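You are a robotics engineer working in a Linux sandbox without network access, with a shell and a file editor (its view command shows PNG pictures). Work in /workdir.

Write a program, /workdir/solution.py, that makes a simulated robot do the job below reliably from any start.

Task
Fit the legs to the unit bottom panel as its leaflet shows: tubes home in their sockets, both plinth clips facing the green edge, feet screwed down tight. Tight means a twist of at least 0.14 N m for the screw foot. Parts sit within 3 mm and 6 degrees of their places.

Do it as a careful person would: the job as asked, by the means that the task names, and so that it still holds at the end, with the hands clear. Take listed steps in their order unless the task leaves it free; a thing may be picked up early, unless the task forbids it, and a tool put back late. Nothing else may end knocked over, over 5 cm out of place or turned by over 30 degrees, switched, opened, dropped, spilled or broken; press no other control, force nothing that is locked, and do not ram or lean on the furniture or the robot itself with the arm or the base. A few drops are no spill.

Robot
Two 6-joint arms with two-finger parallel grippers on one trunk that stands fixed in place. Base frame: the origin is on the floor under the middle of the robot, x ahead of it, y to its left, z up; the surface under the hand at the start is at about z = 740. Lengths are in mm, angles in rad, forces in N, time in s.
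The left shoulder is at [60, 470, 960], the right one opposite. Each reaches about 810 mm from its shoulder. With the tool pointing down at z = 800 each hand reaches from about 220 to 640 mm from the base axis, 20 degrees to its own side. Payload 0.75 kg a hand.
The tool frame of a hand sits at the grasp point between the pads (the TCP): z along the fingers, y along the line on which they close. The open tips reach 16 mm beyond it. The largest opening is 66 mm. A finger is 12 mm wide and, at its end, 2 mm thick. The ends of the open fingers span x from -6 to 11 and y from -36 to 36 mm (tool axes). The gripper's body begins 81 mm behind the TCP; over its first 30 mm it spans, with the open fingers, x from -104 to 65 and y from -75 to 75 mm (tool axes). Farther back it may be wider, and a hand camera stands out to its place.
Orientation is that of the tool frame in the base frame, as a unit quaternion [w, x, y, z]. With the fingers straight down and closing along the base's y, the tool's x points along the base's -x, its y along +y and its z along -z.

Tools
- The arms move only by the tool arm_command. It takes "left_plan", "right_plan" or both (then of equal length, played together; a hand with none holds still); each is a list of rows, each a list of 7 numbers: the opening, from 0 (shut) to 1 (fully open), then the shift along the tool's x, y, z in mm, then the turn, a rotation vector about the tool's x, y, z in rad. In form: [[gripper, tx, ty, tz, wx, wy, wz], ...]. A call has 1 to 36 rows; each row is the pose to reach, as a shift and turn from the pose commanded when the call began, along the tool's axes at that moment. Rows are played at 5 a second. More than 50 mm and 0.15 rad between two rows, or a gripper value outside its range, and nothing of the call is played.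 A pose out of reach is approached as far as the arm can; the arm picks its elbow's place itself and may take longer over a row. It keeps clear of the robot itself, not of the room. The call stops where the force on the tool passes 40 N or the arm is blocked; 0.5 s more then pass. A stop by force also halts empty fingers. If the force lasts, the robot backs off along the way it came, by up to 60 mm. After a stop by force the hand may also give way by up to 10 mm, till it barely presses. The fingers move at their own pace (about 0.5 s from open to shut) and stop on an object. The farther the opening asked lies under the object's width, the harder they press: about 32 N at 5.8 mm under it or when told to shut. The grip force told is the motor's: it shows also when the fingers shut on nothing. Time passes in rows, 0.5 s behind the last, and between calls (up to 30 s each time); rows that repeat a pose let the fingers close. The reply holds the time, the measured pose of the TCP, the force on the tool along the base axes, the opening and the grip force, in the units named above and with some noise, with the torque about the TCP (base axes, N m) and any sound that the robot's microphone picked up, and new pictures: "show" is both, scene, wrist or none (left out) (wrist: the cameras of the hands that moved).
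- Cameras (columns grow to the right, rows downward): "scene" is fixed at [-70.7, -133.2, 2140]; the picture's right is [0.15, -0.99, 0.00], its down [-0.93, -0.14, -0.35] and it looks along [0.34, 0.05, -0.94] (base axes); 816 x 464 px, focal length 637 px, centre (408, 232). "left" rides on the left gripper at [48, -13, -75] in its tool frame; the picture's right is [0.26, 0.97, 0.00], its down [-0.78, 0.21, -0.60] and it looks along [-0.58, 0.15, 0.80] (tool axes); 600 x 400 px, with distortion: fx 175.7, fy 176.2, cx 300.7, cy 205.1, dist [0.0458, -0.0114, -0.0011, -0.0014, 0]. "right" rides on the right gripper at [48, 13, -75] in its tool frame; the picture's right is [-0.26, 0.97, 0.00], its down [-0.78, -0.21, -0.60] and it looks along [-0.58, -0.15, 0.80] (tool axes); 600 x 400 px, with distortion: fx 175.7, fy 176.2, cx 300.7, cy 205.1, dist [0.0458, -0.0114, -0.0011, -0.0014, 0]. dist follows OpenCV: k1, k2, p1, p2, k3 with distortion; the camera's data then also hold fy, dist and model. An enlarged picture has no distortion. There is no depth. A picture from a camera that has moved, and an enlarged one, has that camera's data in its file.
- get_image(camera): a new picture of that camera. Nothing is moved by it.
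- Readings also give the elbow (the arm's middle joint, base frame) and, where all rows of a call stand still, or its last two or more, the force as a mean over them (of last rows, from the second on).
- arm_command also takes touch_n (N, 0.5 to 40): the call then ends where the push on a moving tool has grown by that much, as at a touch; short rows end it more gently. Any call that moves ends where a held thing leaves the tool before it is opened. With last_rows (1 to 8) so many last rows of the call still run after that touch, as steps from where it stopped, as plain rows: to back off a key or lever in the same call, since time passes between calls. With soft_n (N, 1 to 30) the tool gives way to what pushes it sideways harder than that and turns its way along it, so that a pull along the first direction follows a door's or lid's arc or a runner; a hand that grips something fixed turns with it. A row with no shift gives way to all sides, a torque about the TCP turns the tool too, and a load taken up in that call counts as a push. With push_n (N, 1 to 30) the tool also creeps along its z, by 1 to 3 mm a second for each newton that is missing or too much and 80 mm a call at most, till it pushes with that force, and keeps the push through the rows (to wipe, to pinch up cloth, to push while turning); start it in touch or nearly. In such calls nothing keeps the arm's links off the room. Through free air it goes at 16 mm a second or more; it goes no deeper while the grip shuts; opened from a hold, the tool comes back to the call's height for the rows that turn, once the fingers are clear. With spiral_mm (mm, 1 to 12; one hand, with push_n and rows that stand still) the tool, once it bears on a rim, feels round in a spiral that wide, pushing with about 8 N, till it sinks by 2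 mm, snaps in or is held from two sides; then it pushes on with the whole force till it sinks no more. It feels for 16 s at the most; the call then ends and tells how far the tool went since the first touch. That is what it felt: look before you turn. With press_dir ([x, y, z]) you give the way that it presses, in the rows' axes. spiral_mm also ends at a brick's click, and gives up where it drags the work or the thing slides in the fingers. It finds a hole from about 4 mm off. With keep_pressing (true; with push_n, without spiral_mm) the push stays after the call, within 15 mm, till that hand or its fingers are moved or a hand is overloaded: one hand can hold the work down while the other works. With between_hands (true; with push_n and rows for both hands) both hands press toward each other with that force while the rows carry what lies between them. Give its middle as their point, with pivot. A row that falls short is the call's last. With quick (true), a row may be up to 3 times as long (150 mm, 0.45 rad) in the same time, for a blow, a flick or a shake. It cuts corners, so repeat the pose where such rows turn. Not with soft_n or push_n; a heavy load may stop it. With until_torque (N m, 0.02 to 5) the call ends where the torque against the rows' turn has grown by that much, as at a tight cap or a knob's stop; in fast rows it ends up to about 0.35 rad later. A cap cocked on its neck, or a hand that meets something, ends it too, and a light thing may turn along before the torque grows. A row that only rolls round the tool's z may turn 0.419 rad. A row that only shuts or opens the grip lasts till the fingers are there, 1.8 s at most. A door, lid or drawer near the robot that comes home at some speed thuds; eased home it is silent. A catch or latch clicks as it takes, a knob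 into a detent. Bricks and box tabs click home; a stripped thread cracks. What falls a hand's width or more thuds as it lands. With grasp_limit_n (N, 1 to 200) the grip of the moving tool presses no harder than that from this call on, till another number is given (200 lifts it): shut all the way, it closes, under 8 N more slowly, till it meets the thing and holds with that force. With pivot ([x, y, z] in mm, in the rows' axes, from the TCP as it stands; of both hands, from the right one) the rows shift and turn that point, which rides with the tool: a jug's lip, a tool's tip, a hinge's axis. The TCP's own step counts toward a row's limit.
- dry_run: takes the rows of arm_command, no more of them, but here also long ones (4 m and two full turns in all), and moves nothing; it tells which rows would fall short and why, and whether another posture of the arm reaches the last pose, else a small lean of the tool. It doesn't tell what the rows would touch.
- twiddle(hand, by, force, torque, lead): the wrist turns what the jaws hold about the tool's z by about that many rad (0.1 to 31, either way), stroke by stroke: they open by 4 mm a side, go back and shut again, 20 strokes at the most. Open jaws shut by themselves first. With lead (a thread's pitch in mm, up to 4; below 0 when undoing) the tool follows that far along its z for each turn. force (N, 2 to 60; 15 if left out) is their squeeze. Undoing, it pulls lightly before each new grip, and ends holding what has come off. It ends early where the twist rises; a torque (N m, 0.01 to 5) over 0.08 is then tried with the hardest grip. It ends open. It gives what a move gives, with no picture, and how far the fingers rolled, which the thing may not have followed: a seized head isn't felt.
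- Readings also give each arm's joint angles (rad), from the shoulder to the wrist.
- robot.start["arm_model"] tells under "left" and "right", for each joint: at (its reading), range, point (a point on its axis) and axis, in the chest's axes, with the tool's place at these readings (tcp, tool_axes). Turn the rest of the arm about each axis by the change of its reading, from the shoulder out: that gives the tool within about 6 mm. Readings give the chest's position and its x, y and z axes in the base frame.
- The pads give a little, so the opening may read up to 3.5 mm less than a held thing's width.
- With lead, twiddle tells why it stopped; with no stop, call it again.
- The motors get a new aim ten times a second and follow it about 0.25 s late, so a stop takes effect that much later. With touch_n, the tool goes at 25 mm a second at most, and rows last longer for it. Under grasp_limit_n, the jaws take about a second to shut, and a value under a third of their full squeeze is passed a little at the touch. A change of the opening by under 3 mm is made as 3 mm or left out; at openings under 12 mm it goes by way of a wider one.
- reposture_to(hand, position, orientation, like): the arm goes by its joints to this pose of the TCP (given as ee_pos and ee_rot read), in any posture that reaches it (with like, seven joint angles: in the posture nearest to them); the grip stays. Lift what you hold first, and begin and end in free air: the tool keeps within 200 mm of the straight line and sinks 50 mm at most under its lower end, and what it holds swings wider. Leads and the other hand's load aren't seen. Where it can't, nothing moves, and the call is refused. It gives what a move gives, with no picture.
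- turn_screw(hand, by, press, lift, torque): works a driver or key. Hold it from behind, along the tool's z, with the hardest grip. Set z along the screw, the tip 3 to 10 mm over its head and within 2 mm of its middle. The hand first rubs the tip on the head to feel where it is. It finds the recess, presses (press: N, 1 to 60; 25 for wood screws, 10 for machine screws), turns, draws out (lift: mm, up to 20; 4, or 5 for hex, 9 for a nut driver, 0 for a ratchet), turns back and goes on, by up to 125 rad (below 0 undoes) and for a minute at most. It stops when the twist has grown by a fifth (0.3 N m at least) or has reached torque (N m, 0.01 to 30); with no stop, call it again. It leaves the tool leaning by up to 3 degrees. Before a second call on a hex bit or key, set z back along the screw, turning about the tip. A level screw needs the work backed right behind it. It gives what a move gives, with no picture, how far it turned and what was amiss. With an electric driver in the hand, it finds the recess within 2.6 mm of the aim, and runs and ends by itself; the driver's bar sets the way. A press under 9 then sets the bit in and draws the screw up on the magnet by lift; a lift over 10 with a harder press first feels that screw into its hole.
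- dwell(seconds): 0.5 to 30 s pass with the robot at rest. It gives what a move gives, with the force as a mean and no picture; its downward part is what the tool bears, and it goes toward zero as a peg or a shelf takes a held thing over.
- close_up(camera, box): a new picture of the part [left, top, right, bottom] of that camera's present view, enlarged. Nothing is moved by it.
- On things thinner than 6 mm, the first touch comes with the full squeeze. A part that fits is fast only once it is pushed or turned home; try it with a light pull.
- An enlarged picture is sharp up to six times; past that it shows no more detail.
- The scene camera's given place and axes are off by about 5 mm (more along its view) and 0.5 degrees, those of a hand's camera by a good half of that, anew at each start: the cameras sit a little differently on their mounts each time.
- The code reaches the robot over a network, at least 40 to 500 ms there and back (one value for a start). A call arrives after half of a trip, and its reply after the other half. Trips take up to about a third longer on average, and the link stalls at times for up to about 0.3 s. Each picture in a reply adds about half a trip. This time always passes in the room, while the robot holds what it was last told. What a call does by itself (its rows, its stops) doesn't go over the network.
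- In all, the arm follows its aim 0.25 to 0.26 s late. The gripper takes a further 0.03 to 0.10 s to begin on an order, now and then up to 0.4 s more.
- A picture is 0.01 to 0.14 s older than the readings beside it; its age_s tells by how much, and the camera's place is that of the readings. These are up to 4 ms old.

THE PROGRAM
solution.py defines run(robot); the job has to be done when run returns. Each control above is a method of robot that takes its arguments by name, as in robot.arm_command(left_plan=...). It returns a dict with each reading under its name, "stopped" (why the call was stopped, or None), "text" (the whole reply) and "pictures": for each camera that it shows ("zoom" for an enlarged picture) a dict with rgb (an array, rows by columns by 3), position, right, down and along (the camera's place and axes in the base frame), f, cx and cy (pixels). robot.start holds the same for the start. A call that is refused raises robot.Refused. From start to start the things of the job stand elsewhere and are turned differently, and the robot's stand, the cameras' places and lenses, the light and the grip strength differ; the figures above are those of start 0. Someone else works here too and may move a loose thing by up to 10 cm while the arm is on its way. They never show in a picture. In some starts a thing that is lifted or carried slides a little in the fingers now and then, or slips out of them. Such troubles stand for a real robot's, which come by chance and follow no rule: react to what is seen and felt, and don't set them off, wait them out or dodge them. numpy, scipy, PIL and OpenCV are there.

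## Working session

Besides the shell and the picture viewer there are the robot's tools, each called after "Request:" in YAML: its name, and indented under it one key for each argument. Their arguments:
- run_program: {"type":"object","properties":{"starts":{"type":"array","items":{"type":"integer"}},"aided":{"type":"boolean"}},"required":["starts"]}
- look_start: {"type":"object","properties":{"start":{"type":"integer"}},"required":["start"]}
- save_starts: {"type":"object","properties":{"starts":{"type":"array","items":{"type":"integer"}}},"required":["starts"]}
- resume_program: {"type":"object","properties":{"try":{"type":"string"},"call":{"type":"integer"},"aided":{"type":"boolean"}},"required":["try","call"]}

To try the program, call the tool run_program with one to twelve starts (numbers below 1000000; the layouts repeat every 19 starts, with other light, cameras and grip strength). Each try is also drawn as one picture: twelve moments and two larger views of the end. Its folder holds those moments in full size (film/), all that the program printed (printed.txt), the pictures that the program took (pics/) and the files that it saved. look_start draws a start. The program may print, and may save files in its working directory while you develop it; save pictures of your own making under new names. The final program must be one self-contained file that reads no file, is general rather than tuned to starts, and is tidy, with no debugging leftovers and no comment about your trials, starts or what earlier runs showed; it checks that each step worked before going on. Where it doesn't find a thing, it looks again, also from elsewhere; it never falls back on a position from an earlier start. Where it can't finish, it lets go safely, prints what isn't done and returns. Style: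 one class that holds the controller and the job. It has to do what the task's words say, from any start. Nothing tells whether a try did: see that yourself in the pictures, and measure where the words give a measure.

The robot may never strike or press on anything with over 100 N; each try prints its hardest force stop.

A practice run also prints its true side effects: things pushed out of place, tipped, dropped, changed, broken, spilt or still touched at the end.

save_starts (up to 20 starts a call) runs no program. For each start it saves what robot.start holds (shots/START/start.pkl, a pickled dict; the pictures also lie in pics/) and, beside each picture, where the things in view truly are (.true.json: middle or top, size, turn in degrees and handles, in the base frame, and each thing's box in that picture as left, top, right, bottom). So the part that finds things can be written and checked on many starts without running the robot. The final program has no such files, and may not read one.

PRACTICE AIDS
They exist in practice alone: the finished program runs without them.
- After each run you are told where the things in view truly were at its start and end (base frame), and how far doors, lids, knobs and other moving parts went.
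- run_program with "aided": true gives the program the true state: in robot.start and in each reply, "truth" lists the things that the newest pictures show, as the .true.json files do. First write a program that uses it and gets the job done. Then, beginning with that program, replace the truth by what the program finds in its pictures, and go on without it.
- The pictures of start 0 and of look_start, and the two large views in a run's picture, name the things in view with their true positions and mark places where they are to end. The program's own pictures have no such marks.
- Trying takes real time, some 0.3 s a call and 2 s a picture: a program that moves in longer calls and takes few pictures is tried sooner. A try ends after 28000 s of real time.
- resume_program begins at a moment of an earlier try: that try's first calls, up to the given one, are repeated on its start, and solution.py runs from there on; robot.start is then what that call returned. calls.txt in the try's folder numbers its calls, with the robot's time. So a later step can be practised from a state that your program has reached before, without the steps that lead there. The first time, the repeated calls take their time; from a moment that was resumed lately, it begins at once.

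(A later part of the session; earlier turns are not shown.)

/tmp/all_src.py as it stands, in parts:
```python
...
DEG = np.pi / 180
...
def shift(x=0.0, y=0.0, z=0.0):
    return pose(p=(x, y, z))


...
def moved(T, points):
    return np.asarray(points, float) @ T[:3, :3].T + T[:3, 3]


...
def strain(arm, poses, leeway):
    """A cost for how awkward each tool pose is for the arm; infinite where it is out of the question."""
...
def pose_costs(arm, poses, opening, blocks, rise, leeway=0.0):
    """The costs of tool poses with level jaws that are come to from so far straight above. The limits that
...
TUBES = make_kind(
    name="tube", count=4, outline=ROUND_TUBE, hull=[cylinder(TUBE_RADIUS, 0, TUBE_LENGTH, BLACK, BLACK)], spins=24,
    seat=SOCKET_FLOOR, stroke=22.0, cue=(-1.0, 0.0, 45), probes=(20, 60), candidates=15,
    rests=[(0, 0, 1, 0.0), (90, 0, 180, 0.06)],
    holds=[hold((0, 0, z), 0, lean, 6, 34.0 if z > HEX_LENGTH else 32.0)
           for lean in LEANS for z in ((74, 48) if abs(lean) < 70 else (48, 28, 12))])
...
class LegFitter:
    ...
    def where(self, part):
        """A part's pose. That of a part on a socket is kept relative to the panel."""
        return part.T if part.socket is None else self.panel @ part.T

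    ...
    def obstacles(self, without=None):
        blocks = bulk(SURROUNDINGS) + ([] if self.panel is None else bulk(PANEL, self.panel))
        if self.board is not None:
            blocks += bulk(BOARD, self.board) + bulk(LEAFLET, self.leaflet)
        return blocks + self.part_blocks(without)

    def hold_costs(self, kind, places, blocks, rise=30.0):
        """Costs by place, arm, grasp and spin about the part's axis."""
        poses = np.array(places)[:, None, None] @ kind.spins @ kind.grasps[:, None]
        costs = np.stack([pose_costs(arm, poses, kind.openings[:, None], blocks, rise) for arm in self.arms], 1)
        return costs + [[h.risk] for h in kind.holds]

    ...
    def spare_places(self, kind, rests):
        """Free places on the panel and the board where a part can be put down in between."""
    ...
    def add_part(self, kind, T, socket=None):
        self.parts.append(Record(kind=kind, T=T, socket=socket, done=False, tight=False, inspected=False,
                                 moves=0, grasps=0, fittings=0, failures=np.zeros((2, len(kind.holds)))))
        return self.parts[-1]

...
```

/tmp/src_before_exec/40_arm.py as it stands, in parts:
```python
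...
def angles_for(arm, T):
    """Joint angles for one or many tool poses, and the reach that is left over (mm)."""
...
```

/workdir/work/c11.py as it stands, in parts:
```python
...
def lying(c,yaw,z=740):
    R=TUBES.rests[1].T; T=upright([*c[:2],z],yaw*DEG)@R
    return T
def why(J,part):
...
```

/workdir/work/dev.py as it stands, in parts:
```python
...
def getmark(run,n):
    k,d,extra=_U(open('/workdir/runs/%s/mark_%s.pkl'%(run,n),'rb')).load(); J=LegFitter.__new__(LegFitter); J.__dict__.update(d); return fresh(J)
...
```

```bash
cd /workdir && cat src/50_control.py src/55_travel.py
```

```text
class Trouble(Exception):
    """A step did not work out."""


class LegFitter:
    """Drives both arms and fits the legs.

    The motors' readings are a few degrees off, so a Kalman filter learns each arm's joint offsets and
    camera mount from every sight of the panel. All poses are true poses in the frame so found.
    """

    OFFSETS, MOUNT, SAG, LOCAL = slice(0, 6), slice(6, 12), slice(12, 18), slice(18, 24)
    SCENE, PANEL, RISE = slice(48, 54), slice(54, 57), 57
    LOCAL_ERROR = np.array([0.6] * 3 + [0.003] * 3)

    def __init__(self, robot):
        self.robot, self.state = robot, np.zeros(58)
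        self.arms = [make_arm(robot.start, name) for name in ("left", "right")]
        for k, arm in enumerate(self.arms):
            arm.states = slice(24 * k, 24 * k + 24)
            arm.held, arm.grip, arm.lag, arm.way, arm.friction = None, 1.0, np.zeros(6), np.zeros(6), FRICTION
            arm.side = 1 - 2 * k
            arm.sent = chain(arm, arm.q)[0]
        own = np.r_[0.015, 0.012, 0.012, 0.03, 0.03, 0.03, [2.5] * 3, [0.005] * 3,
                    1e-5, 0.001, 0.002, 0.003, 0.003, 1e-5, self.LOCAL_ERROR]
        self.doubt = np.diag(np.r_[own, own, 5, 5, 10, [0.01] * 3, 22, 22, 0.17, 3] ** 2)
        self.panel, self.board, self.leaflet, self.parts = None, None, None, []
        self.lost, self.phantoms, self.vain_searches = [], [], 0
        self.note(robot.start)

    # ------------------------------------------------------------ where the hands truly are

    def note(self, reply):
        """Takes in the readings of a reply."""
        self.reply = reply
        for arm in self.arms:
            q = np.array(reply[arm.name + "_joint angles"])[MOVING_JOINTS] * arm.sign
            before, now = chain(arm, arm.q)[0], chain(arm, q)[0]
            J = jacobian(arm, q, now[:3, 3])[:3]
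            arm.q = q + J.T @ np.linalg.solve(J @ J.T + 5e4 * np.eye(3), reply[arm.name + "_ee_pos"] - now[:3, 3])
            arm.opening, arm.offsets = reply[arm.name + "_opening"], self.state[arm.states][self.OFFSETS]
            distance, angle = apart(before, now)
            kept = np.exp(-distance / 150 - angle / 0.8)
            k = np.arange(58)[arm.states][self.LOCAL]
            self.state[k] *= kept
            self.doubt[k] *= kept
            self.doubt[:, k] *= kept
            self.doubt[k, k] += (1 - kept ** 2) * self.LOCAL_ERROR ** 2

    def tool(self, arm, q=None):
        q, own = arm.q if q is None else q, self.state[arm.states]
        true_angles = q + own[self.OFFSETS] + own[self.SAG] * weight_torques(arm, q)
        return shift(z=self.state[self.RISE]) @ chain(arm, true_angles)[0] @ step(own[self.LOCAL])

    def mount(self, arm):
        return arm.mount @ step(self.state[arm.states][self.MOUNT])

    def motor_angles(self, arm, T):
        """The readings at which the tool truly has the pose T."""
        own = self.state[arm.states]
        q, _ = angles_for(arm, shift(z=-self.state[self.RISE]) @ T @ inverse(step(own[self.LOCAL])))
        return q - own[self.OFFSETS] - own[self.SAG] * weight_torques(arm, q)

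    def in_hand(self, arm):
        """The held part's pose in the tool frame. It is kept relative to the camera that saw it."""
        return self.mount(arm) @ arm.held.from_camera

    # ------------------------------------------------------------ pictures

    def view_of(self, picture, arm=None):
        view = make_view(picture)
        view.arm, view.sighted, view.amiss = arm, False, False
        if arm is not None:
            view.q, view.opening = arm.q, arm.opening
        return self.placed(view)

    def placed(self, view):
        """Gives a view the camera pose that is now believed."""
        if view.arm is None:
            view.T = shift(z=self.state[self.RISE]) @ view.told @ step(self.state[self.SCENE])
        else:
            tool = self.tool(view.arm, view.q)
            view.T = tool @ self.mount(view.arm)
            view.screens = [(FINGERS[k], tool @ shift(y=k * view.opening / 2)) for k in (-1, 1)]
        return view

    def picture(self, arm=None):
        """A new view from an arm's camera, or from the scene camera."""
        name = arm.name if arm else "scene"
        return self.view_of(self.robot.get_image(camera=name)["pictures"][name], arm)

    def close_up(self, view, points):
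        """An enlarged view of these points, or None where they are out of the picture."""
        pixels = project(view, np.asarray(points))
        low, high = np.maximum(pixels.min(0) - 4, 0), np.minimum(pixels.max(0) + 4, view.size)
        if (high - low).min() < 8:
            return None
        box = [int(v) for v in (*low, *high)]
        reply = self.robot.close_up(camera=view.arm.name if view.arm else "scene", box=box)
        return self.view_of(reply["pictures"]["zoom"], view.arm)

    def panel_influence(self, view):
        """How each state shifts the panel, as a twist in its own frame, in this view."""
        H = np.zeros((6, 58))
        H[2, self.RISE] = 1
        if view.arm is None:
            H[:, self.SCENE] = adjoint(view.T)
        else:
            J = jacobian(view.arm, view.q, np.zeros(3))
            H[:, view.arm.states] = np.hstack([J, adjoint(view.T), J * weight_torques(view.arm, view.q),
                                               adjoint(self.tool(view.arm, view.q))])
        H = -adjoint(inverse(self.panel)) @ H
        H[[0, 1, 5], self.PANEL] = np.eye(3)
        return H

    def sight_panel(self, views):
        """Fits the panel in views from one place and corrects the filter. Notes in the first view whether it
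        was sighted, or is amiss though its place is in sight."""
        eye = moved(inverse(self.panel), views[0].T[:3, 3])
        if eye[2] < 0.4 * (np.hypot(*eye[:2]) - 130):
            return
        H = self.panel_influence(views[0])
        spread = H @ self.doubt @ H.T + np.diag([0.1] * 3 + [3e-4] * 3) ** 2
        best = locate(views, PLAIN_PANEL if self.board is None else PANEL, self.panel, spread, self.part_shapes(), 2.7)
        matched = best.share >= (0.6 if best.seen >= 200 else 0.7)
        views[0].sighted, views[0].amiss = best.seen >= 70 and matched, best.seen >= 70 and not matched
        if not views[0].sighted:
            return
        change = self.doubt @ H.T @ np.linalg.solve(spread, twist_of(inverse(self.panel) @ best.T))
        gain = best.information @ np.linalg.inv(np.eye(6) + spread @ best.information)
        self.doubt -= self.doubt @ H.T @ gain @ H @ self.doubt
        self.doubt = (self.doubt + self.doubt.T) / 2
        self.state += change
        self.panel = self.panel @ upright([*change[self.PANEL][:2], 0], change[self.PANEL][2])
        for view in views:
            self.placed(view)

    def doubt_panel(self, mm, angle):
        """Allows for the panel having been pushed."""
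        self.doubt[self.PANEL, self.PANEL] += np.diag([mm, mm, angle]) ** 2

    # ------------------------------------------------------------ moving

    def play(self, arm, poses, grip=None, **options):
        """Sends commanded tool poses as rows, in as many calls as it takes. Tells whether none was stopped."""
        arm.grip = arm.grip if grip is None else grip
        rows, last = [], arm.sent
        for T in poses:
            change = twist_of(inverse(last) @ T)
            most = 0.41 if np.abs(change[:5]).max() < 1e-6 else 0.147
            count = int(max(np.linalg.norm(change[:3]) / 49, np.linalg.norm(change[3:]) / most)) + 1
            rows += [between(last, T, (k + 1) / count) for k in range(count)]
            last = T
        while rows:
            plan = [twist_of(inverse(arm.sent) @ T) for T in rows[:36]]
            plan = plan[:next((k for k, row in enumerate(plan) if np.linalg.norm(row[3:]) > 2.7), 36)]
            self.note(self.robot.arm_command(**{arm.name + "_plan": [[arm.grip, *row.tolist()] for row in plan]},
                                             **options))
            arm.sent, rows = rows[len(plan) - 1], rows[len(plan):]
            if self.reply["stopped"]:
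                arm.sent, arm.way = chain(arm, arm.q)[0], np.zeros(6)
                return False
            if "out of reach" in self.reply["text"]:
                self.take_posture(arm, arm.q)
                raise Trouble("a pose is out of reach")
        return True

    def trailing(self, arm, q):
        """How far each joint rests from its command, through weight and friction."""
        return arm.lag + DROOP * weight_torques(arm, q) - arm.way * arm.friction

    def command_for(self, arm, q):
        """The pose to command for the motors to come to rest at these angles."""
        return chain(arm, np.clip(q - self.trailing(arm, q), *arm.limits.T))[0]

    def learn_trailing(self, arm, gain):
        """Corrects the model of droop and friction by where the arm came to rest in free air."""
        surprise = gain * wrap(arm.q - angles_for(arm, arm.sent)[0] - self.trailing(arm, arm.q))
        friction = np.clip(arm.friction - 0.3 * surprise * arm.way, 0.6 * FRICTION, 1.4 * FRICTION)
        arm.lag = arm.lag + surprise + arm.way * (friction - arm.friction)
        arm.friction = friction

    def commands(self, arm, angles):
        """The poses to command for the motors to pass through a list of angles, allowing for friction."""
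        poses, before = [], arm.q
        for q in angles:
            arm.way = np.clip(arm.way + (q - before) / 0.001, -1, 1)
            poses.append(self.command_for(arm, q))
            before = q
        return poses

    def follow(self, arm, angles, **options):
        return self.play(arm, self.commands(arm, angles), **options)

    def line(self, arm, T, speed=200.0, free=True, **options):
        """Takes the tool along a straight line to a true pose, easing off at the end."""
        start = self.tool(arm)
        distance, angle = apart(start, T)
        count = int(max(distance * 5 / speed, angle / 0.12)) + 1
        shares = [*(np.arange(1, count) / count), 1 - 0.25 / count, 1]
        done = self.follow(arm, [self.motor_angles(arm, between(start, T, s)) for s in shares], **options)
        if done and free:
            self.learn_trailing(arm, 0.4)
        return done

    def nudge(self, arm, T):
        """One small step toward a pose, by those joints alone that help more than their friction harms."""
        now, weights = self.tool(arm), np.array([1, 1, 0.4, 45, 45, 35])
        miss = np.r_[T[:3, 3] - now[:3, 3], rotvec(T[:3, :3] @ now[:3, :3].T)] * weights
        J = jacobian(arm, arm.q, now[:3, 3]) * weights[:, None]
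        used = J * JOINT_SETS[:, None]
        changes = np.linalg.solve(used.transpose(0, 2, 1) @ used + 25 * np.eye(6), (miss @ used)[..., None])[..., 0]
        slack = JOINT_SETS * (0.12 * np.abs(np.sign(changes) - arm.way) * arm.friction + 2e-4)
        best = (((changes @ J.T - miss) ** 2).sum(1) + slack ** 2 @ (J ** 2).sum(0)).argmin()
        self.learn_trailing(arm, 1.0)
        arm.way = np.where(JOINT_SETS[best], np.sign(changes[best]), arm.way)
        if not self.play(arm, [self.command_for(arm, arm.q + changes[best])]):
            raise Trouble("stopped near a part: " + self.reply["stopped"])

    def settle(self, arm, T, level, height):
        """Brings the tool to within so many mm of a pose, as far as two small steps do that.
        A hand that stays too high is resting on something."""
        highest = np.inf
        for steps_left in (2, 1, 0):
            now = self.tool(arm)
            aside, above, angle = gap(now[:3, 3], T[:3, 3]), now[2, 3] - T[2, 3], apart(now, T)[1]
            if max(aside, abs(above) / 2) > (30 if steps_left else 8) or above > highest or angle > 0.25:
                raise Trouble("the hand does not get to its place")
            if not steps_left or (aside < level and abs(above) < height and angle < 0.02):
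                return
            highest = max(7.0, 0.6 * above)
            self.nudge(arm, T)

    def run_up(self, arm, T, point, tries=4):
        """Comes down to a pose with every joint moving one way, so that friction acts alike each time, and does
        so again till a point of the tool lands where it should. Tells whether it came near enough."""
        for attempt in range(tries):
            q, top = self.motor_angles(arm, T), self.motor_angles(arm, shift(z=12) @ T)
            top = q - np.where(q > top, 1, -1) * np.maximum(np.abs(q - top), 0.008)
            if not self.follow(arm, [(arm.q + top) / 2] + [top + (q - top) * s for s in (0, 0, 0.3, 0.6, 0.85, 1, 1)]):
                raise Trouble("stopped over a socket: " + self.reply["stopped"])
            self.learn_trailing(arm, 1.0 if attempt == 0 else 0.7)
            miss = moved(self.tool(arm), point) - moved(T, point)
            if np.hypot(*miss[:2]) < 0.45 + 0.15 * attempt and abs(miss[2]) < 2:
                break
        return np.hypot(*miss[:2]) < 2.5

    def take_posture(self, arm, q):
        """Goes to motor angles by the joints, which also makes the commanded pose known again."""
        arm.way = np.zeros(6)
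        arm.sent = self.command_for(arm, q)
        x, y, z, w = Rotation.from_matrix(arm.sent[:3, :3]).as_quat()
        self.note(self.robot.reposture_to(hand=arm.name, position=arm.sent[:3, 3].tolist(), orientation=[w, x, y, z],
                                          like=np.insert(q * arm.sign, 2, 0).tolist()))

    def set_opening(self, arm, opening):
        if abs(opening / FULL_OPENING - arm.grip) > 0.01:
            self.play(arm, [arm.sent], opening / FULL_OPENING)

    def raised(self, arm, T, height, inward=0.0):
        """A pose so much higher and nearer to the shoulder, and nearer still where the arm needs that."""
        toward = unit((arm.shoulder - moved(T, [0, 0, -arm.hand])) * [1, 1, 0])
        poses = np.array([shift(*(UP * height + toward * d)) @ T for d in inward + np.arange(0, 240, 3)])
        q, reach = angles_for(arm, poses)
        return poses[((reach > 12) & (q[:, 4] < arm.limits[4, 1] - 0.08)).argmax()]

    def skin_of(self, arm):
        """The hand's skin with what it holds."""
        return HAND + ([patch_of(moved(self.in_hand(arm), arm.held.part.kind.corners), 5.0)] if arm.held else [])

    def way_over(self, arm, T, ceiling, inward):
        """Motor angles along the legs of a way: up till all is over a ceiling, across, and down to T."""
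        points = np.vstack([patch.points for patch in self.skin_of(arm)])

        def lack(pose_):
            return max(0.0, ceiling - moved(pose_, points)[:, 2].min())
        up, down = ([q] + [self.motor_angles(arm, self.raised(arm, end, h)) for h in spaced(0, lack(end), 30)[1:]]
                    for q, end in ((arm.q, self.tool(arm)), (self.motor_angles(arm, T), T)))
        A, B, across = self.tool(arm, up[-1]), self.tool(arm, down[-1]), [up[-1]]
        for share in np.arange(1, 6) / 6:
            q = up[-1] + (down[-1] - up[-1]) * share
            on = self.tool(arm, q)
            if ceiling < SAFE_HEIGHT:
                on[:3, 3] = between(A, B, share)[:3, 3]
            q[:3] = self.motor_angles(arm, self.raised(arm, on, lack(on), inward * np.sin(np.pi * share)))[:3]
            across.append(q)
        return [np.array(leg) for leg in (up, across + [down[-1]], down[::-1]) if len(leg) > 1]

    def paced(self, arm, leg, pace):
        """The rows for a leg of a way, gentle at both ends; at a pace of 1 the arm goes as fast as it may."""
        poses = [chain(arm, q)[0] for q in leg]
        steps = np.array([apart(A, B) for A, B in zip(poses, poses[1:])]) / (44, 0.135)
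        along = np.cumsum([0, *(steps.max(1) / pace + 1e-6)])
        k = np.arange(int(along[-1] + 2.6))
        shares = np.cumsum(np.minimum(1, 0.4 * np.minimum(k + 1, len(k) - k)))
        return np.transpose([np.interp(shares / shares[-1] * along[-1], along, joint) for joint in leg.T])

    def travel(self, arm, T, pace=1.0):
        """Takes the hand to a pose by the lowest way that is clear. A long way leads over all that may stand about."""
        skin, blocks, now = self.skin_of(arm), self.obstacles(), self.tool(arm)
        ways = [(SAFE_HEIGHT + height, inward, 8)
                for height, inward in ((0, 0), (25, 0), (55, 0), (55, 70), (95, 70), (120, 160))]
        if gap(now[:3, 3], T[:3, 3]) < 130 and apart(now, T)[1] < 0.6:
            ways = [(ceiling, 0, 0) for ceiling in (0, 790, 815, 840)] + ways
        options = []
        for ceiling, inward, margin in ways:
            legs = self.way_over(arm, T, ceiling, inward)
            angles = [arm.q] + [q for leg in legs for q in self.paced(arm, leg, 0.4)]
            room = room_left(skin, np.array([self.tool(arm, q) for q in angles]), blocks, arm.opening)
            options.append(((np.minimum(room[[0, -1]].min(0), margin) - room.min(0)).max(), legs))
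            if options[-1][0] < 1:
                break
        lack, legs = min(options, key=lambda option: option[0])
        if lack > 14:
            raise Trouble("no clear way")
        if not self.follow(arm, [q for leg in legs for q in self.paced(arm, leg, pace)] + [legs[-1][-1]]):
            raise Trouble("stopped on the way: " + self.reply["stopped"])
        distance, angle = apart(self.tool(arm), T)
        astray = distance > 50 or angle > 0.3
        self.learn_trailing(arm, 1.0 if astray else 0.4)
        if astray:
            raise Trouble("the hand does not get to its place")

    def rise(self, arm, height, speed=100.0):
        if not self.line(arm, self.raised(arm, self.tool(arm), height), speed):
            raise Trouble("stopped on the way up: " + self.reply["stopped"])

    def home(self, arm):
        return pose(attitude(0, 0), [280, 500 * arm.side, 1020])

    def make_way_for(self, arm):
        """Parks the other arm, or both."""
        for other in self.arms:
            if other is not arm and apart(self.tool(other), self.home(other))[0] > 80:
                self.travel(other, self.home(other))
```

```bash
cd /workdir && cat > work/c12.py <<'EOF'
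exec(open('/workdir/work/c11.py').read().split("if __name__")[0])
J=getmark('031_start1926',[int(f.split('mark_')[1][:-4]) for f in sorted(glob.glob('runs/031_start1926/mark_[0-9]*.pkl'),key=lambda f:int(f.split('mark_')[1][:-4]))][0])
D=J.panel[:3,3]-[492,32,767]; J.parts=[p for p in J.parts if p.T[2,2]>.5]
p=J.add_part(TUBES,lying(np.array([769,245,0])+D,-9))
J.parts=[x for x in J.parts if x.kind is not TUBES or x is p]
kind=TUBES
tk=J.hold_costs(kind,[J.where(p)],J.obstacles(p))[0].min(2)
for a,g in zip(*np.nonzero(np.isfinite(tk))): print('take',a,g,round(kind.holds[g].lean/DEG),round(moved(kind.holds[g].T,[0,0,6])[2]),tk[a,g].round(1))
print(why(J,p))
for r in (kind.rests[:1],kind.rests[1:]):
    sp=J.spare_places(kind,r); c=J.hold_costs(kind,sp,J.obstacles()).min(3)
    print(len(sp),[(round(h.lean/DEG),round(moved(h.T,[0,0,6])[2]),c[:,0,g].min().round(0)) for g,h in enumerate(kind.holds) if abs(h.lean)>2])
EOF
time python3 work/c12.py
```

```text
[(120, 12, 'lean 29 roll 0 reach -7 bend 57 q4 5 q6 -11 room 3.8/0'), (120, 12, 'lean 33 roll -15 reach -1 bend 55 q4 -12 q6 -5 room -2.0/0'), (-120, 12, 'lean 33 roll 15 reach -1 bend 55 q4 -12 q6 174 room -2.0/0'), (-120, 12, 'lean 29 roll 0 reach -7 bend 57 q4 5 q6 168 room 3.8/0'), (130, 48, 'lean 42 roll -15 reach -9 bend 43 q4 -10 q6 -6 room -2.1/0'), (130, 28, 'lean 40 roll 0 reach 4 bend 39 q4 10 q6 -15 room 4.0/0'), (130, 28, 'lean 42 roll 14 reach -4 bend 50 q4 26 q6 -19 room -2.1/0'), (130, 28, 'lean 42 roll -15 reach 10 bend 33 q4 -13 q6 -3 room -2.1/0'), (130, 12, 'lean 40 roll 0 reach 20 bend 31 q4 12 q6 -19 room 4.0/0'), (130, 12, 'lean 42 roll 14 reach 11 bend 40 q4 32 q6 -27 room -1.8/0'), (130, 12, 'lean 42 roll -15 reach 26 bend 27 q4 -15 q6 0 room -1.8/0'), (-130, 48, 'lean 42 roll 15 reach -9 bend 43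 q4 -10 q6 173 room -2.1/0'), (-130, 28, 'lean 42 roll 15 reach 10 bend 33 q4 -13 q6 176 room -2.1/0'), (-130, 28, 'lean 39 roll 0 reach 4 bend 39 q4 10 q6 164 room -0.3/14'), (-130, 28, 'lean 42 roll -15 reach -4 bend 50 q4 26 q6 160 room -2.1/0'), (-130, 12, 'lean 42 roll 15 reach 26 bend 27 q4 -15 q6 179 room -9.7/14'), (-130, 12, 'lean 39 roll 0 reach 20 bend 31 q4 12 q6 160 room -6.5/14'), (-130, 12, 'lean 42 roll -15 reach 11 bend 40 q4 32 q6 152 room -15.9/14'), (140, 48, 'lean 50 roll 0 reach 7 bend 25 q4 18 q6 -23 room -0.8/16'), (140, 48, 'lean 51 roll 14 reach 0 bend 36 q4 33 q6 -24 room -7.2/0'), (140, 48, 'lean 51 roll -15 reach 12 bend 19 q4 -12 q6 -4 room -7.2/0'), (140, 28, 'lean 50 roll 0 reach 27 bend 17 q4 27 q6 -33 room 1.9/0'), (140, 28, 'lean 51 roll 14 reach 19 bend 27 q4 48 q6 -42 room -7.2/0'), (140, 28, 'lean 51 roll -15 reach 31 bend 12 q4 -17 q6 1 room -7.2/0'), (140, 12, 'lean 50 roll 0 reach 42 bend 14 q4 36 q6 -42 room -7.1/13'), (140, 12, 'lean 51 roll 14 reach 34 bend 24 q4 56 q6 -52 room -10.8/13'), (140, 12, 'lean 51 roll -15 reach 47 bend 8 q4 -26 q6 9 room -7.2/0'), (-140, 48, 'lean 51 roll 15 reach 12 bend 19 q4 -12 q6 175 room -15.3/0'), (-140, 48, 'lean 49 roll 0 reach 7 bend 25 q4 18 q6 156 room -11.3/13'), (-140, 48, 'lean 51 roll -15 reach 0 bend 36 q4 33 q6 155 room -15.3/0'), (-140, 28, 'lean 51 roll 15 reach 31 bend 12 q4 -17 q6 -178 room -15.3/0'), (-140, 28, 'lean 49 roll 0 reach 27 bend 17 q4 27 q6 146 room -16.7/14'), (-140, 28, 'lean 51 roll -15 reach 19 bend 27 q4 48 q6 137 room -15.3/0'), (-140, 12, 'lean 51 roll 15 reach 47 bend 8 q4 -26 q6 -170 room -15.3/0'), (-140, 12, 'lean 49 roll 0 reach 42 bend 14 q4 36 q6 137 room -16.7/14'), (-140, 12, 'lean 51 roll -15 reach 34 bend 24 q4 56 q6 127 room -15.3/0')]
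20 [(120, 48, np.float64(inf)), (120, 28, np.float64(inf)), (120, 12, np.float64(inf)), (-120, 48, np.float64(inf)), (-120, 28, np.float64(inf)), (-120, 12, np.float64(inf)), (130, 48, np.float64(inf)), (130, 28, np.float64(inf)), (130, 12, np.float64(inf)), (-130, 48, np.float64(inf)), (-130, 28, np.float64(inf)), (-130, 12, np.float64(inf)), (140, 48, np.float64(inf)), (140, 28, np.float64(inf)), (140, 12, np.float64(inf)), (-140, 48, np.float64(inf)), (-140, 28, np.float64(inf)), (-140, 12, np.float64(inf))]
184 [(120, 48, np.float64(4.0)), (120, 28, np.float64(4.0)), (120, 12, np.float64(4.0)), (-120, 48, np.float64(4.0)), (-120, 28, np.float64(4.0)), (-120, 12, np.float64(4.0)), (130, 48, np.float64(6.0)), (130, 28, np.float64(6.0)), (130, 12, np.float64(6.0)), (-130, 48, np.float64(5.0)), (-130, 28, np.float64(5.0)), (-130, 12, np.float64(5.0)), (140, 48, np.float64(7.0)), (140, 28, np.float64(7.0)), (140, 12, np.float64(7.0)), (-140, 48, np.float64(7.0)), (-140, 28, np.float64(7.0)), (-140, 12, np.float64(7.0))]
real	0m3.190s
user	0m3.088s
sys	0m0.268s
```

```bash
cd /workdir && cat src/40_arm.py && cat >> work/c12.py <<'EOF'
arm=J.arms[0]
for g,h in enumerate(kind.holds):
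    if round(h.lean/DEG) in (130,140):
        for T in J.where(p)@kind.spins@h.T:
            if T[2,2]<-0.37 and abs(T[2,1])<0.1:
                q,r=angles_for(arm,T); print(round(h.lean/DEG),round(moved(h.T,[0,0,6])[2]),(q/DEG).round(),r.round(),strain(arm,T,0),strain(arm,shift(z=30)@T,0),pose_costs(arm,T[None],kind.openings[g],J.obstacles(p),30))
print((arm.limits/DEG).round().tolist())
EOF
python3 work/c12.py | tail -8
```

```text
# ---------------------------------------------------------------- an arm's kinematics

MOVING_JOINTS = [0, 1, 3, 4, 5, 6]
DROOP = np.array([0, 0.002, 0.0024, 0.02, 0.01, 0])  # rad for each N m of the arm's weight
FRICTION = np.array([0.0055, 0.013, 0.0095, 0.004, 0.005, 0.006])  # half of each joint's dead band, rad
JOINT_SETS = (np.arange(1, 64)[:, None] >> np.arange(6)) & 1


def make_arm(start, name):
    """An arm's lengths and limits. Its angles are counted as the right arm counts them."""
    model = start["arm_model"][name]
    points = np.array(model["point"])[MOVING_JOINTS]
    sign = np.where([1, 0, 0, 1, 0, 1], np.sign(model["axis"][0][2]), 1.0)
    at = np.array(model["at"])[MOVING_JOINTS] * sign
    upper = points[2] - points[1]
    arm = Record(name=name, sign=sign, shoulder=points[1] + start["chest position"],
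                 upper=np.linalg.norm(upper), bend=np.arctan2(upper @ flat(at[0]), upper[2]) - at[1],
                 fore=np.linalg.norm(points[4] - points[2]), hand=np.linalg.norm(model["tcp"] - points[4]),
                 limits=np.sort(np.array(model["range"])[MOVING_JOINTS] * sign[:, None], 1), q=at)
    arm.mount = inverse(chain(arm, at)[0]) @ make_view(start["pictures"][name]).told
    return arm


def chain(arm, q):
    """The tool's pose at these angles, and a point on each joint's axis with that axis."""
    R1 = rot(UP * q[0])
    elbow = arm.shoulder + arm.upper * R1 @ [np.sin(q[1] + arm.bend), 0, np.cos(q[1] + arm.bend)]
    R4 = R1 @ rot([0, q[1] + q[2], 0]) @ rot(UP * q[3])
    wrist = elbow + arm.fore * R4[:, 2]
    R6 = R4 @ rot([0, q[4], 0]) @ rot(UP * q[5])
    return (pose(R6, wrist + arm.hand * R6[:, 2]), np.array([arm.shoulder, arm.shoulder, elbow, wrist, wrist, wrist]),
            np.array([UP, R1[:, 1], R1[:, 1], R4[:, 2], R4[:, 1], R6[:, 2]]))


def jacobian(arm, q, point):
    _, points, axes = chain(arm, q)
    return np.vstack([np.cross(axes, point - points).T, axes.T])


def angles_for(arm, T):
    """Joint angles for one or many tool poses, and the reach that is left over (mm)."""
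    R = T[..., :3, :3]
    w = T[..., :3, 3] - arm.hand * R[..., 2] - arm.shoulder
    q1, span = np.arctan2(w[..., 1], w[..., 0]), np.linalg.norm(w, axis=-1)
    d = np.clip(span, 20, arm.upper + arm.fore - 0.01)
    rise = np.arctan2(np.hypot(w[..., 0], w[..., 1]), w[..., 2])
    upper = rise - np.arccos((arm.upper ** 2 + d ** 2 - arm.fore ** 2) / (2 * arm.upper * d))
    fore = rise + np.arccos((arm.fore ** 2 + d ** 2 - arm.upper ** 2) / (2 * arm.fore * d))
    c, s, cf, sf = np.cos(q1), np.sin(q1), np.cos(fore), np.sin(fore)
    rows = np.stack([np.stack([c * cf, s * cf, -sf], -1), np.stack([-s, c, 0 * c], -1),
                     np.stack([c * sf, s * sf, cf], -1)], -2)
    W = rows @ R
    q = [q1, upper - arm.bend, fore - upper + arm.bend, np.arctan2(W[..., 1, 2], W[..., 0, 2]),
         np.arccos(np.clip(W[..., 2, 2], -1, 1)), np.arctan2(W[..., 2, 1], -W[..., 2, 0])]
    return np.stack(q, -1), arm.upper + arm.fore - span


def weight_torques(arm, q):
    """Roughly what the arm's own weight asks of each joint, in N m."""
    T, points, axes = chain(arm, q)
    masses = [(1.2, (points[1] + points[2]) / 2, 2), (1.2, (points[2] + points[4]) / 2, 3),
              (0.9, (points[4] + T[:3, 3]) / 2, 5)]
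    return sum(kg * (np.cross(at - points, -0.0098 * UP) * axes).sum(1) * (np.arange(6) < carried)
               for kg, at, carried in masses)

184 [(120, 48, np.float64(4.0)), (120, 28, np.float64(4.0)), (120, 12, np.float64(4.0)), (-120, 48, np.float64(4.0)), (-120, 28, np.float64(4.0)), (-120, 12, np.float64(4.0)), (130, 48, np.float64(6.0)), (130, 28, np.float64(6.0)), (130, 12, np.float64(6.0)), (-130, 48, np.float64(5.0)), (-130, 28, np.float64(5.0)), (-130, 12, np.float64(5.0)), (140, 48, np.float64(7.0)), (140, 28, np.float64(7.0)), (140, 12, np.float64(7.0)), (-140, 48, np.float64(7.0)), (-140, 28, np.float64(7.0)), (-140, 12, np.float64(7.0))]
130 48 [-19.  83.  12.   9.  46. -14.] -15.0 inf inf [inf]
130 28 [-19.  76.  26.  10.  39. -16.] 5.0 inf inf [inf]
130 12 [-20.  68.  41.  13.  32. -19.] 21.0 inf inf [inf]
140 48 [-19.  77.  29.  19.  26. -23.] 8.0 inf inf [inf]
140 28 [-20.  69.  46.  27.  18. -33.] 27.0 inf inf [inf]
140 12 [-20.  65.  55.  37.  14. -43.] 43.0 inf 17.711483446066687 [inf]
[[-175.0, 175.0], [-104.0, 70.0], [2.0, 178.0], [-175.0, 175.0], [-105.0, 126.0], [-175.0, 175.0]]
```

```bash
cd /workdir && cat work/c1.py && cat work/dev.py && cat src/65_find.py
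```

```text
exec(open('/workdir/work/b1.py').read().split("if __name__")[0])
def world(s):
    st=pickle.load(open(f'/workdir/shots/{s}/start.pkl','rb'))
    J=LegFitter(Record(start=st)); th=pickle.load(open('/workdir/work/truths.pkl','rb'))[s]
    J.panel=true_panel(th); J.parts=[]
    for t in th:
        c=np.array(t['centre']); y=(t.get('yaw',0)+90)*DEG
        if 'board' in t['name']: J.board=upright([*c[:2],BOARD_Z],y)
        if 'leaflet' in t['name']: J.leaflet=upright([*c[:2],TABLE_Z],y)@shift(-96.5)@pose(rot([0,28.7*DEG,0]))
        if t['name']=='leg tube':
            T=upright(c-[0,0,48],y) if t['tilt']<45 else upright([*c[:2],740])@TUBES.rests[1].T
            J.parts.append(Record(kind=TUBES,T=T,socket=None,done=False,moves=0,failures=0))
        if t['name']=='plinth clip':
            T=upright(c-[0,0,16],y)@shift(8) if t['tilt']<45 else upright([*c[:2],740],4*DEG)@CLIPS.rests[1].T
            J.parts.append(Record(kind=CLIPS,T=T,socket=None,done=False,moves=0,failures=0))
        if t['name']=='screw foot': J.parts.append(Record(kind=FEET,T=upright(c-[0,0,22]),socket=None,done=False,moves=0,failures=0))
    if J.leaflet is None: J.leaflet=J.board@shift(190,0,-9)@pose(rot([0,28.7*DEG,0]))
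    return J
if __name__=='__main__':
  for s in map(int,sys.argv[1:]):
    J=world(s); out=[]; t0=time.time()
    for kind,socks,a in ((TUBES,range(4),0),(CLIPS,range(2),0),(FEET,range(4),1)):
        for k in sorted(socks,key=lambda k:-gap(moved(J.panel,[*SOCKETS[k],0]),J.arms[a].shoulder)):
            txt=kind.name[0]+str(k)+':'
            for n in range(6):
                m=J.plan_move(kind,k)
                if m is None: txt+='FAIL'; break
                l=m.hold.lean/DEG
                txt+='%s%d'%(m.arm.name[0].upper(),round(l))+('p' if m.hold.width<5 else '')+('[%d]'%m.cost if n==0 else '')
                m.part.moves+=1; m.part.socket=m.socket; m.part.T=m.T if m.socket is None else shift(*SOCKETS[m.socket],kind.seat)
                if m.socket==k:
                    m.part.done=True
                    if kind is FEET: m.part.T=shift(z=-12)@m.part.T
                    break
                txt+='>n%d>'%m.socket if m.socket is not None else '>(%d,%d%s)>'%(*moved(inverse(J.panel),moved(m.T,kind.middle))[:2].round(),'' if m.T[2,2]>.9 else ' ly')
            out.append(txt)
    print(s,'%.0fs'%(time.time()-t0),' '.join(out),flush=True)
import glob, pickle, json, time, sys, os
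import numpy as np
np.set_printoptions(precision=2,suppress=True,linewidth=200)
_src=''.join(open(_f).read() for _f in sorted(glob.glob('/workdir/src/[0-8]*.py')))
open('/tmp/all_src.py','w').write(_src)
exec(compile(_src,'/tmp/all_src.py','exec'))
def load_pic(path):
    p=json.load(open(path[:-4]+'.json')); p['rgb']=cv2.imread(path)[:,:,::-1].copy(); return p
def draw(view,things,scale=1,others=(),im=None,col=(0,255,0),spacing=2.0):
    if im is None: im=cv2.resize((view.rgb[:,:,::-1]**0.7*255).astype(np.uint8),None,fx=scale,fy=scale,interpolation=cv2.INTER_CUBIC)
    for shape,T in things:
        e=visible_edges(view,shape,T,others,spacing)
        for u,v in project(view,moved(T,e.points)): cv2.circle(im,(int(((u+.5)*scale-.5)*16),int(((v+.5)*scale-.5)*16)),10,col,-1,cv2.LINE_AA,4)
    return im
def tile(ims,cols,out):
    h=max(i.shape[0] for i in ims); w=max(i.shape[1] for i in ims); rows=(len(ims)+cols-1)//cols
    M=np.zeros((rows*h,cols*w,3),np.uint8)
    for k,i in enumerate(ims):
        y,x=divmod(k,cols); M[y*h:y*h+i.shape[0],x*w:x*w+i.shape[1]]=i
    cv2.imwrite(out,M)
def read_pose(r,h):
    w,x,y,z=r[h+'_ee_rot']; return pose(Rotation.from_quat([x,y,z,w]).as_matrix(),r[h+'_ee_pos'])
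def true_panel(things):
    t=[t for t in things if t['name']=='unit bottom panel'][0]
    return upright([*t['centre'][:2],PANEL_Z],(t['yaw']+90)*DEG)
def load_mark(path):
    n,d,extra=pickle.load(open(path,'rb')); J=LegFitter.__new__(LegFitter); J.__dict__.update(d); return J,extra
def load_log(run):
    f=open(run+'/log.pkl','rb'); out=[]
    while f.peek(1):
        e=pickle.load(f)
        if isinstance(e,list): return e
        out.append(e)
    return out
def load_survey(run,mark='mark_end.pkl'):
    J,_=load_mark(run+'/'+mark); lg=load_log(run); views=[]; truth={}
    for i,(n,k,r,snap) in enumerate(lg):
        for t in r.get('truth') or []:
            if not any(t['name']==o['name'] and gap(t['centre'],o['centre'])<5 for o in truth.values()): truth[len(truth)]=t
        if n=='get_image':
            c=k['camera']; a=None if c=='scene' else J.arms[c=='right']
            if a: a.opening=snap['opening'][c=='right']
            views.append(J.view_of(r['pictures'][c],a))
    truth=list(truth.values()); D=J.panel@inverse(true_panel(truth)); D=shift(*(J.panel[:3,3]-true_panel(truth)[:3,3]))
    return J,views,truth,D
def ortho(view,T,x0,x1,y0,y1,res=1.0):
    X,Y=np.meshgrid(np.arange(x1,x0,-res),np.arange(y1,y0,-res),indexing='ij')
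    return (sample(view.rgb,project(view,moved(T,np.stack([X,Y,0*X],-1))))[:,:,::-1]**0.8*255).astype(np.uint8).copy()
def grid(im,x0,x1,y0,y1,res,st=20):
    for x in range(int(np.ceil(x0/st))*st,x1,st):
        r=int((x1-x)/res); cv2.line(im,(0,r),(im.shape[1],r),(255,255,0) if x%100 else (0,0,255),1) if x%100==0 else cv2.line(im,(0,r),(12,r),(255,255,0),1); cv2.putText(im,str(x),(12,r+3),0,0.35,(255,255,0))
    for y in range(int(np.ceil(y0/st))*st,y1,st):
        c=int((y1-y)/res); cv2.line(im,(c,0),(c,im.shape[0] if y%100==0 else 12),(0,0,255),1); cv2.putText(im,str(y),(c-10,22),0,0.33,(255,255,0))
    return im
import io
class _U(pickle.Unpickler):
    def persistent_load(s,n): return globals()[n]
_logs={}
def getlog(run):
    if run not in _logs: _logs.clear(); _logs[run]={e[4]:e for e in load_log('/workdir/runs/'+run)}
    return _logs[run]
def replay(run,n):
    """state and views of the look whose last picture is call n"""
    lg=getlog(run)
    while not lg[n][3]: n-=1
    es=[lg[n-1],lg[n]] if lg[n][0]=='close_up' else [lg[n]]
    J=LegFitter.__new__(LegFitter); J.__dict__.update(_U(io.BytesIO(es[0][3])).load())
    fresh(J)
    c=es[0][1]['camera']; arm=None if c=='scene' else J.arms[c=='right']
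    views=[J.view_of(list(e[2]['pictures'].values())[0],arm) for e in es]
    J.truth=es[0][2].get('truth'); return J,arm,views
def getmark(run,n):
    k,d,extra=_U(open('/workdir/runs/%s/mark_%s.pkl'%(run,n),'rb')).load(); J=LegFitter.__new__(LegFitter); J.__dict__.update(d); return fresh(J)
def fresh(J):
    vars(J).setdefault('vain_searches',0)
    if 'lost' not in vars(J): J.lost=[]; J.phantoms=[]
    for a in J.arms:
        a.offsets=J.state[a.states][J.OFFSETS]
        if a.held: k=a.held.part.kind; a.held.shape=TUBE if k is TUBES and len(a.held.shape[0].outline)==6 else k.outline
    for p in J.parts+[a.held.part for a in J.arms if a.held]:
        for k in ('grasps','fittings'): vars(p).setdefault(k,0)
        if p.failures.shape[1]!=len(p.kind.holds): p.failures=np.zeros((2,len(p.kind.holds)))
    return J
def bright(view,g=0.6,scale=1):
    return cv2.resize((view.rgb[:,:,::-1]**g*255).astype(np.uint8),None,fx=scale,fy=scale,interpolation=cv2.INTER_CUBIC)
for _n in ('trace','trace2','trace3','trace4','trace5'): setattr(LegFitter,_n,lambda *a:None)

    # ------------------------------------------------------------ finding the parts

    def part_shapes(self, without=None):
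        """The shapes and poses of the parts, held ones too, apart from one."""
        return ([(part.kind.outline, self.where(part)) for part in self.parts if part is not without]
                + [(arm.held.part.kind.outline, self.tool(arm) @ self.in_hand(arm)) for arm in self.arms
                   if arm.held and arm.held.part is not without])

    def scenery(self, without=None):
        return [(BOARD, self.board), (PANEL, self.panel), (SURROUNDINGS[:1], np.eye(4))] + self.part_shapes(without)

    def floor_heights(self, spots, with_racks):
        """The height of what a part would stand on at each spot. An upright tube or foot goes into a rack."""
        heights = np.full(len(spots), TABLE_Z)
        for block in bulk(BOARD[:3 if with_racks else 1], self.board) + bulk(PANEL[:1], self.panel):
            over = distances(block, np.c_[spots[:, :2], np.full(len(spots), block.T[2, 3])]) < 12
            heights[over] = np.maximum(heights[over], block.T[2, 3] + block.half[2])
        return heights

    def likely_spots(self, views, images, kind, area):
        """Spots in an area (a frame and its half sizes), best first, where something unknown stands out."""
        spots = area[0] @ grid_about(np.eye(4), (*area[1], 0), (8, 8, 1))
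        spots[:, 2, 3] = self.floor_heights(spots[:, :3, 3], False)
        total, weight = 0.0, 0.5
        for view, image in zip(views, images):
            values, seen = values_at(view, image.spots, image.free, spots, np.outer(kind.probes, UP))
            seen = seen * nearness(view, spots[:, None, :3, 3])
            total, weight = total + np.sqrt(values) * seen, weight + seen
        score, chosen = (total / weight).max(1), []
        for k in np.argsort(-score)[:np.count_nonzero(score > 0.15)]:
            if all(gap(spots[k, :3, 3], at) > 36 for at in chosen):
                chosen.append(spots[k, :3, 3])
        return chosen

    def taken(self, points):
        """Which of these points lie in or at a known part."""
        return np.min([distances(block, points) for block in self.part_blocks() + bulk(PANEL[1:], self.panel)], 0) < 12

    def identify(self, views, images, kind, at, rest, tilt):
        """The best match near a spot of a part that rests in a given way, tipped so far where it lies on a step."""
        def merit(k):
            probes = values_at(views[k], images[k].free, images[k].free, shift(*at)[None], kind.corners)[1]
            return probes.mean() * nearness(views[k], at)
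        chosen = [k for k in sorted(range(len(views)), key=merit)[::-1][:4] if merit(k) > 0.15]
        spots = grid_about(shift(*at), (32, 32, 0), (4, 4, 1))[:, :3, 3]
        spots[:, 2] = floor = self.floor_heights(spots, kind is CLIPS or rest is not kind.rests[0])
        if not chosen or np.ptp(floor) < 25 * tilt:
            return Record(score=0.0)
        views, images = [views[k] for k in chosen], [images[k] for k in chosen]
        turns = [upright([0, 0, 0], a) @ rest.T for a in rest.yaws]
        if tilt:
            tip = pose(rot(tilt * unit(np.cross((floor - floor.mean()) @ spots, UP))))
            turns = [shift(z=-moved(tip @ T, kind.corners)[:, 2].min()) @ tip @ T for T in turns]
            spots[:, 2] = floor.min()
        scores, poses = sweep(views, images, kind.outline, spots, turns)
        scores[self.taken(poses[:, :3, :3] @ kind.middle + poses[:, :3, 3])] = 0
        T = poses[scores.argmax()]
        prior = level_doubt(kind, T, 4.0, 0.15, *((4.0, 0.15) if tilt else ()))
        found = fit(views, kind.outline, T, prior, self.scenery(), (6, 4, 2) if tilt else (4, 2))
        if moved(found.T, kind.corners)[:, 2].min() < floor.min() - 7:
            return Record(score=0.0)
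        share = 0.35 + evidence(found) / (found.seen + 20)
        refuted = sum(gap(T[:3, 3], P[:3, 3]) < 30 and abs(T[2, 2] - P[2, 2]) < 0.2 for P in self.phantoms)
        rarity = rest.rarity + 0.03 * bool(tilt) + 0.1 * refuted
        return Record(score=0.25 * scores.max() + 0.75 * share - rarity, kind=kind, T=found.T)

    def accept(self, matches, least):
        """Takes the best matches for the parts that are missing. Gives the fair ones that are left."""
        def wanted(match):
            return self.missing(match.kind) and not self.taken(moved(match.T, match.kind.middle))
        fair = FAIR_MATCH - 0.04 * min(self.vain_searches, 3)
        matches = sorted((match for match in matches if match.score > fair), key=lambda match: -match.score)
        for match in matches:
            if match.score > least and wanted(match):
                self.add_part(match.kind, match.T)
        return list(filter(wanted, matches))

    def find_kind(self, views, kind, area):
        """Finds the missing parts of a kind: upright ones first, then fallen ones, then, at the likeliest spots,
        those that lie on a step. Gives the matches that are left in doubt."""
        known = [(PANEL[1:], self.panel), (LEAFLET, self.leaflet)] + self.part_shapes()
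        images, matches = [search_images(self.placed(view), known, self.panel, kind.cue) for view in views], []
        spots = self.likely_spots(views, images, kind, area)[:kind.candidates + 3 * self.missing(kind)]
        best = np.zeros(len(spots))
        for tilt in (0, 17 * DEG, 34 * DEG):
            free = [k for k, at in enumerate(spots) if not self.taken(at + 15 * UP)]
            tried = {*free[:3], *sorted(free, key=lambda k: -best[k])[:3]} if tilt else free
            for rest in kind.rests:
                for k in tried:
                    if self.missing(kind) and not self.taken(spots[k] + 15 * UP):
                        matches.append(self.identify(views, images, kind, spots[k], rest, tilt))
                        best[k] = max(best[k], matches[-1].score)
                matches = self.accept(matches, CERTAIN_MATCH if tilt or rest is not kind.rests[0] else UPRIGHT_MATCH)
        return self.accept(matches, SURE_MATCH)

    def find_parts(self, views, area):
        """Finds missing parts in an area. Gives the matches that are left in doubt."""
        return self.accept([match for kind in filter(self.missing, KINDS)
                            for match in self.find_kind(views, kind, area)], SURE_MATCH)

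    def add_part(self, kind, T, socket=None):
        self.parts.append(Record(kind=kind, T=T, socket=socket, done=False, tight=False, inspected=False,
                                 moves=0, grasps=0, fittings=0, failures=np.zeros((2, len(kind.holds)))))
        return self.parts[-1]

    def missing(self, kind):
        return kind.count - sum(part.kind is kind for part in self.parts + [a.held.part for a in self.arms if a.held])

    def refit(self, part, views, mm=4.0, height=1.5):
        """Measures a known part anew, and gives the fit."""
        kind, T = part.kind, self.where(part)
        found = locate(views, kind.outline, T, level_doubt(kind, T, mm, 0.1, height), self.scenery(part))
        if found.presence > PRESENT:
            part.T = found.T if part.socket is None else inverse(self.panel) @ found.T
        return found

    def in_plain_sight(self, view, part):
        points, eye = moved(self.where(part), part.kind.corners), view.T[:3, 3]
        distance = np.linalg.norm(points - eye, axis=1)
        others = self.part_shapes(part) + [(PANEL[1:], self.panel)] + view.screens
        clear = cast(others, eye, unit(points - eye))[0] > distance
        return distance.mean() < 340 and (clear & in_picture(view, project(view, points), 10)).mean() > 0.8

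    def review(self, view, but=None):
        """Measures the loose parts that are in plain sight, and forgets those that are not there."""
        loose = [part for part in self.parts if part.socket is None and part is not but]
        gone = [part for part in loose
                if self.in_plain_sight(view, part) and self.refit(part, [view]).presence < ABSENT]
        for part in gone:
            self.forget(part)

    def forget(self, part, refuted=False):
        """Gives a part up for lost. Where it was refuted, the same match counts for less from then on."""
        self.lost.append(moved(self.where(part), part.kind.middle))
        self.phantoms += [self.where(part)] * refuted
        self.parts = [other for other in self.parts if other is not part]

    def look(self, arm, poses):
        """Views from some tool poses, or from as near to them as the arm reaches."""
        self.make_way_for(arm)
        views = []
        for T in poses:
            self.travel(arm, self.raised(arm, T, 0))
            views.append(self.picture(arm))
            self.sight_panel(views[-1:])
        return views

    def look_about(self, arm, outlooks):
        middle, side = self.panel[:3, 3] + 25 * (flat(2.4 * self.vain_searches) - flat(0)), arm.side
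        return self.look(arm, [pose(attitude(side * heading * DEG, lean * DEG), middle + [x, side * y, z])
                               for x, y, z, heading, lean in outlooks])

    def look_at(self, spot):
        """Views of a spot from two sides, as far as a hand gets there."""
        poses = np.array([hold((*spot[:2], PANEL_Z), heading, lean, 170, 0).T @ shift(-25)
                          for heading in range(0, 360, 30) for lean in (0, 25, 45)])
        costs = np.array([pose_costs(arm, poses, FULL_OPENING, self.obstacles(), 0, -2.5) for arm in self.arms])
        if not np.isfinite(costs.min()):
            return []
        k, first = np.unravel_index(costs.argmin(), costs.shape)
        eyes = (poses @ self.arms[k].mount)[:, :3, 3]
        second = (costs[k] - np.linalg.norm(eyes - eyes[first], axis=1).clip(0, 130) / 20).argmin()
        return self.look(self.arms[k], poses[[first, second]])

    def find_panel(self, views, looks):
        """Guesses the panel's place from some views, and measures it from the outlooks of arms.
        Gives the new views. Of its two ends, the one nearer to the former green edge is taken for that."""
        former = self.panel
        for _ in range(3):
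            guess = max((guess_panel(self.placed(view)) for view in views), key=lambda guess: guess[1])[0]
            if former is not None and guess[:3, 0] @ former[:3, 0] < 0:
                guess = guess @ upright([0, 0, 0], np.pi)
            self.panel = guess
            self.doubt_panel(20.0, 0.1)
            views = [view for arm, outlooks in looks for view in self.look_about(arm, outlooks)]
            if sum(view.sighted for view in views) > len(views) / 2:
                return [self.placed(view) for view in views]
        self.panel = former
        raise Trouble("the panel was not found")

    def survey(self):
        """Finds the panel, the board, the leaflet and the parts, and with that learns both arms' errors."""
        views = [self.picture(arm) for arm in (*self.arms, None)]
        for arm in self.arms:
            self.take_posture(arm, self.motor_angles(arm, self.home(arm)))
        views = self.find_panel(views + [self.picture()], [(arm, OUTLOOKS) for arm in self.arms[::-1]])
        if sum(green_edge_lead(view, self.panel) for view in views) < 0:
            signs = np.ones(len(self.state))
            signs[self.PANEL] = -1, -1, 1
            self.panel, self.doubt = self.panel @ upright([0, 0, 0], np.pi), self.doubt * np.outer(signs, signs)
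        board = find_board(views, self.panel[:3, 3])
        self.board, self.leaflet = board, find_leaflet(views, board)
        self.lost = [match.T[:3, 3] for match in self.find_parts(views, (self.board @ shift(70), (240, 480)))[:2]]

    def search(self):
        """Looks for the missing parts: where they were lost, then all about. A doubtful match gets a closer look.
        After a search in vain, the next one looks from other places and follows up fainter matches."""
        spots, self.lost = self.lost[::-1], []
        arms = sorted(self.arms, key=lambda arm: gap(arm.shoulder, spots[0]) if spots else 0)
        rounds = [(arm, outlooks) for outlooks in (OUTLOOKS, MORE_OUTLOOKS) for arm in arms]
        views, looked, doubtful = [], [], []
        while any(self.missing(kind) for kind in KINDS):
            spot = next((at for at in spots + self.lost + [match.T[:3, 3] for match in doubtful]
                         if all(gap(at, other) > 50 for other in looked)), None)
            if spot is not None and len(looked) < 7 - len(rounds):
                looked.append(spot)
                new = self.look_at(spot)
            elif rounds:
                new = self.look_about(*rounds.pop(0))
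            else:
                self.accept(doubtful, 0.0)
                break
            for view in new:
                self.review(view)
            views += new
            if new:
                doubtful = self.find_parts(views, (shift(470), (290, 620)))
        self.lost = []
        self.vain_searches = self.vain_searches + 1 if any(self.missing(kind) for kind in KINDS) else 0
```

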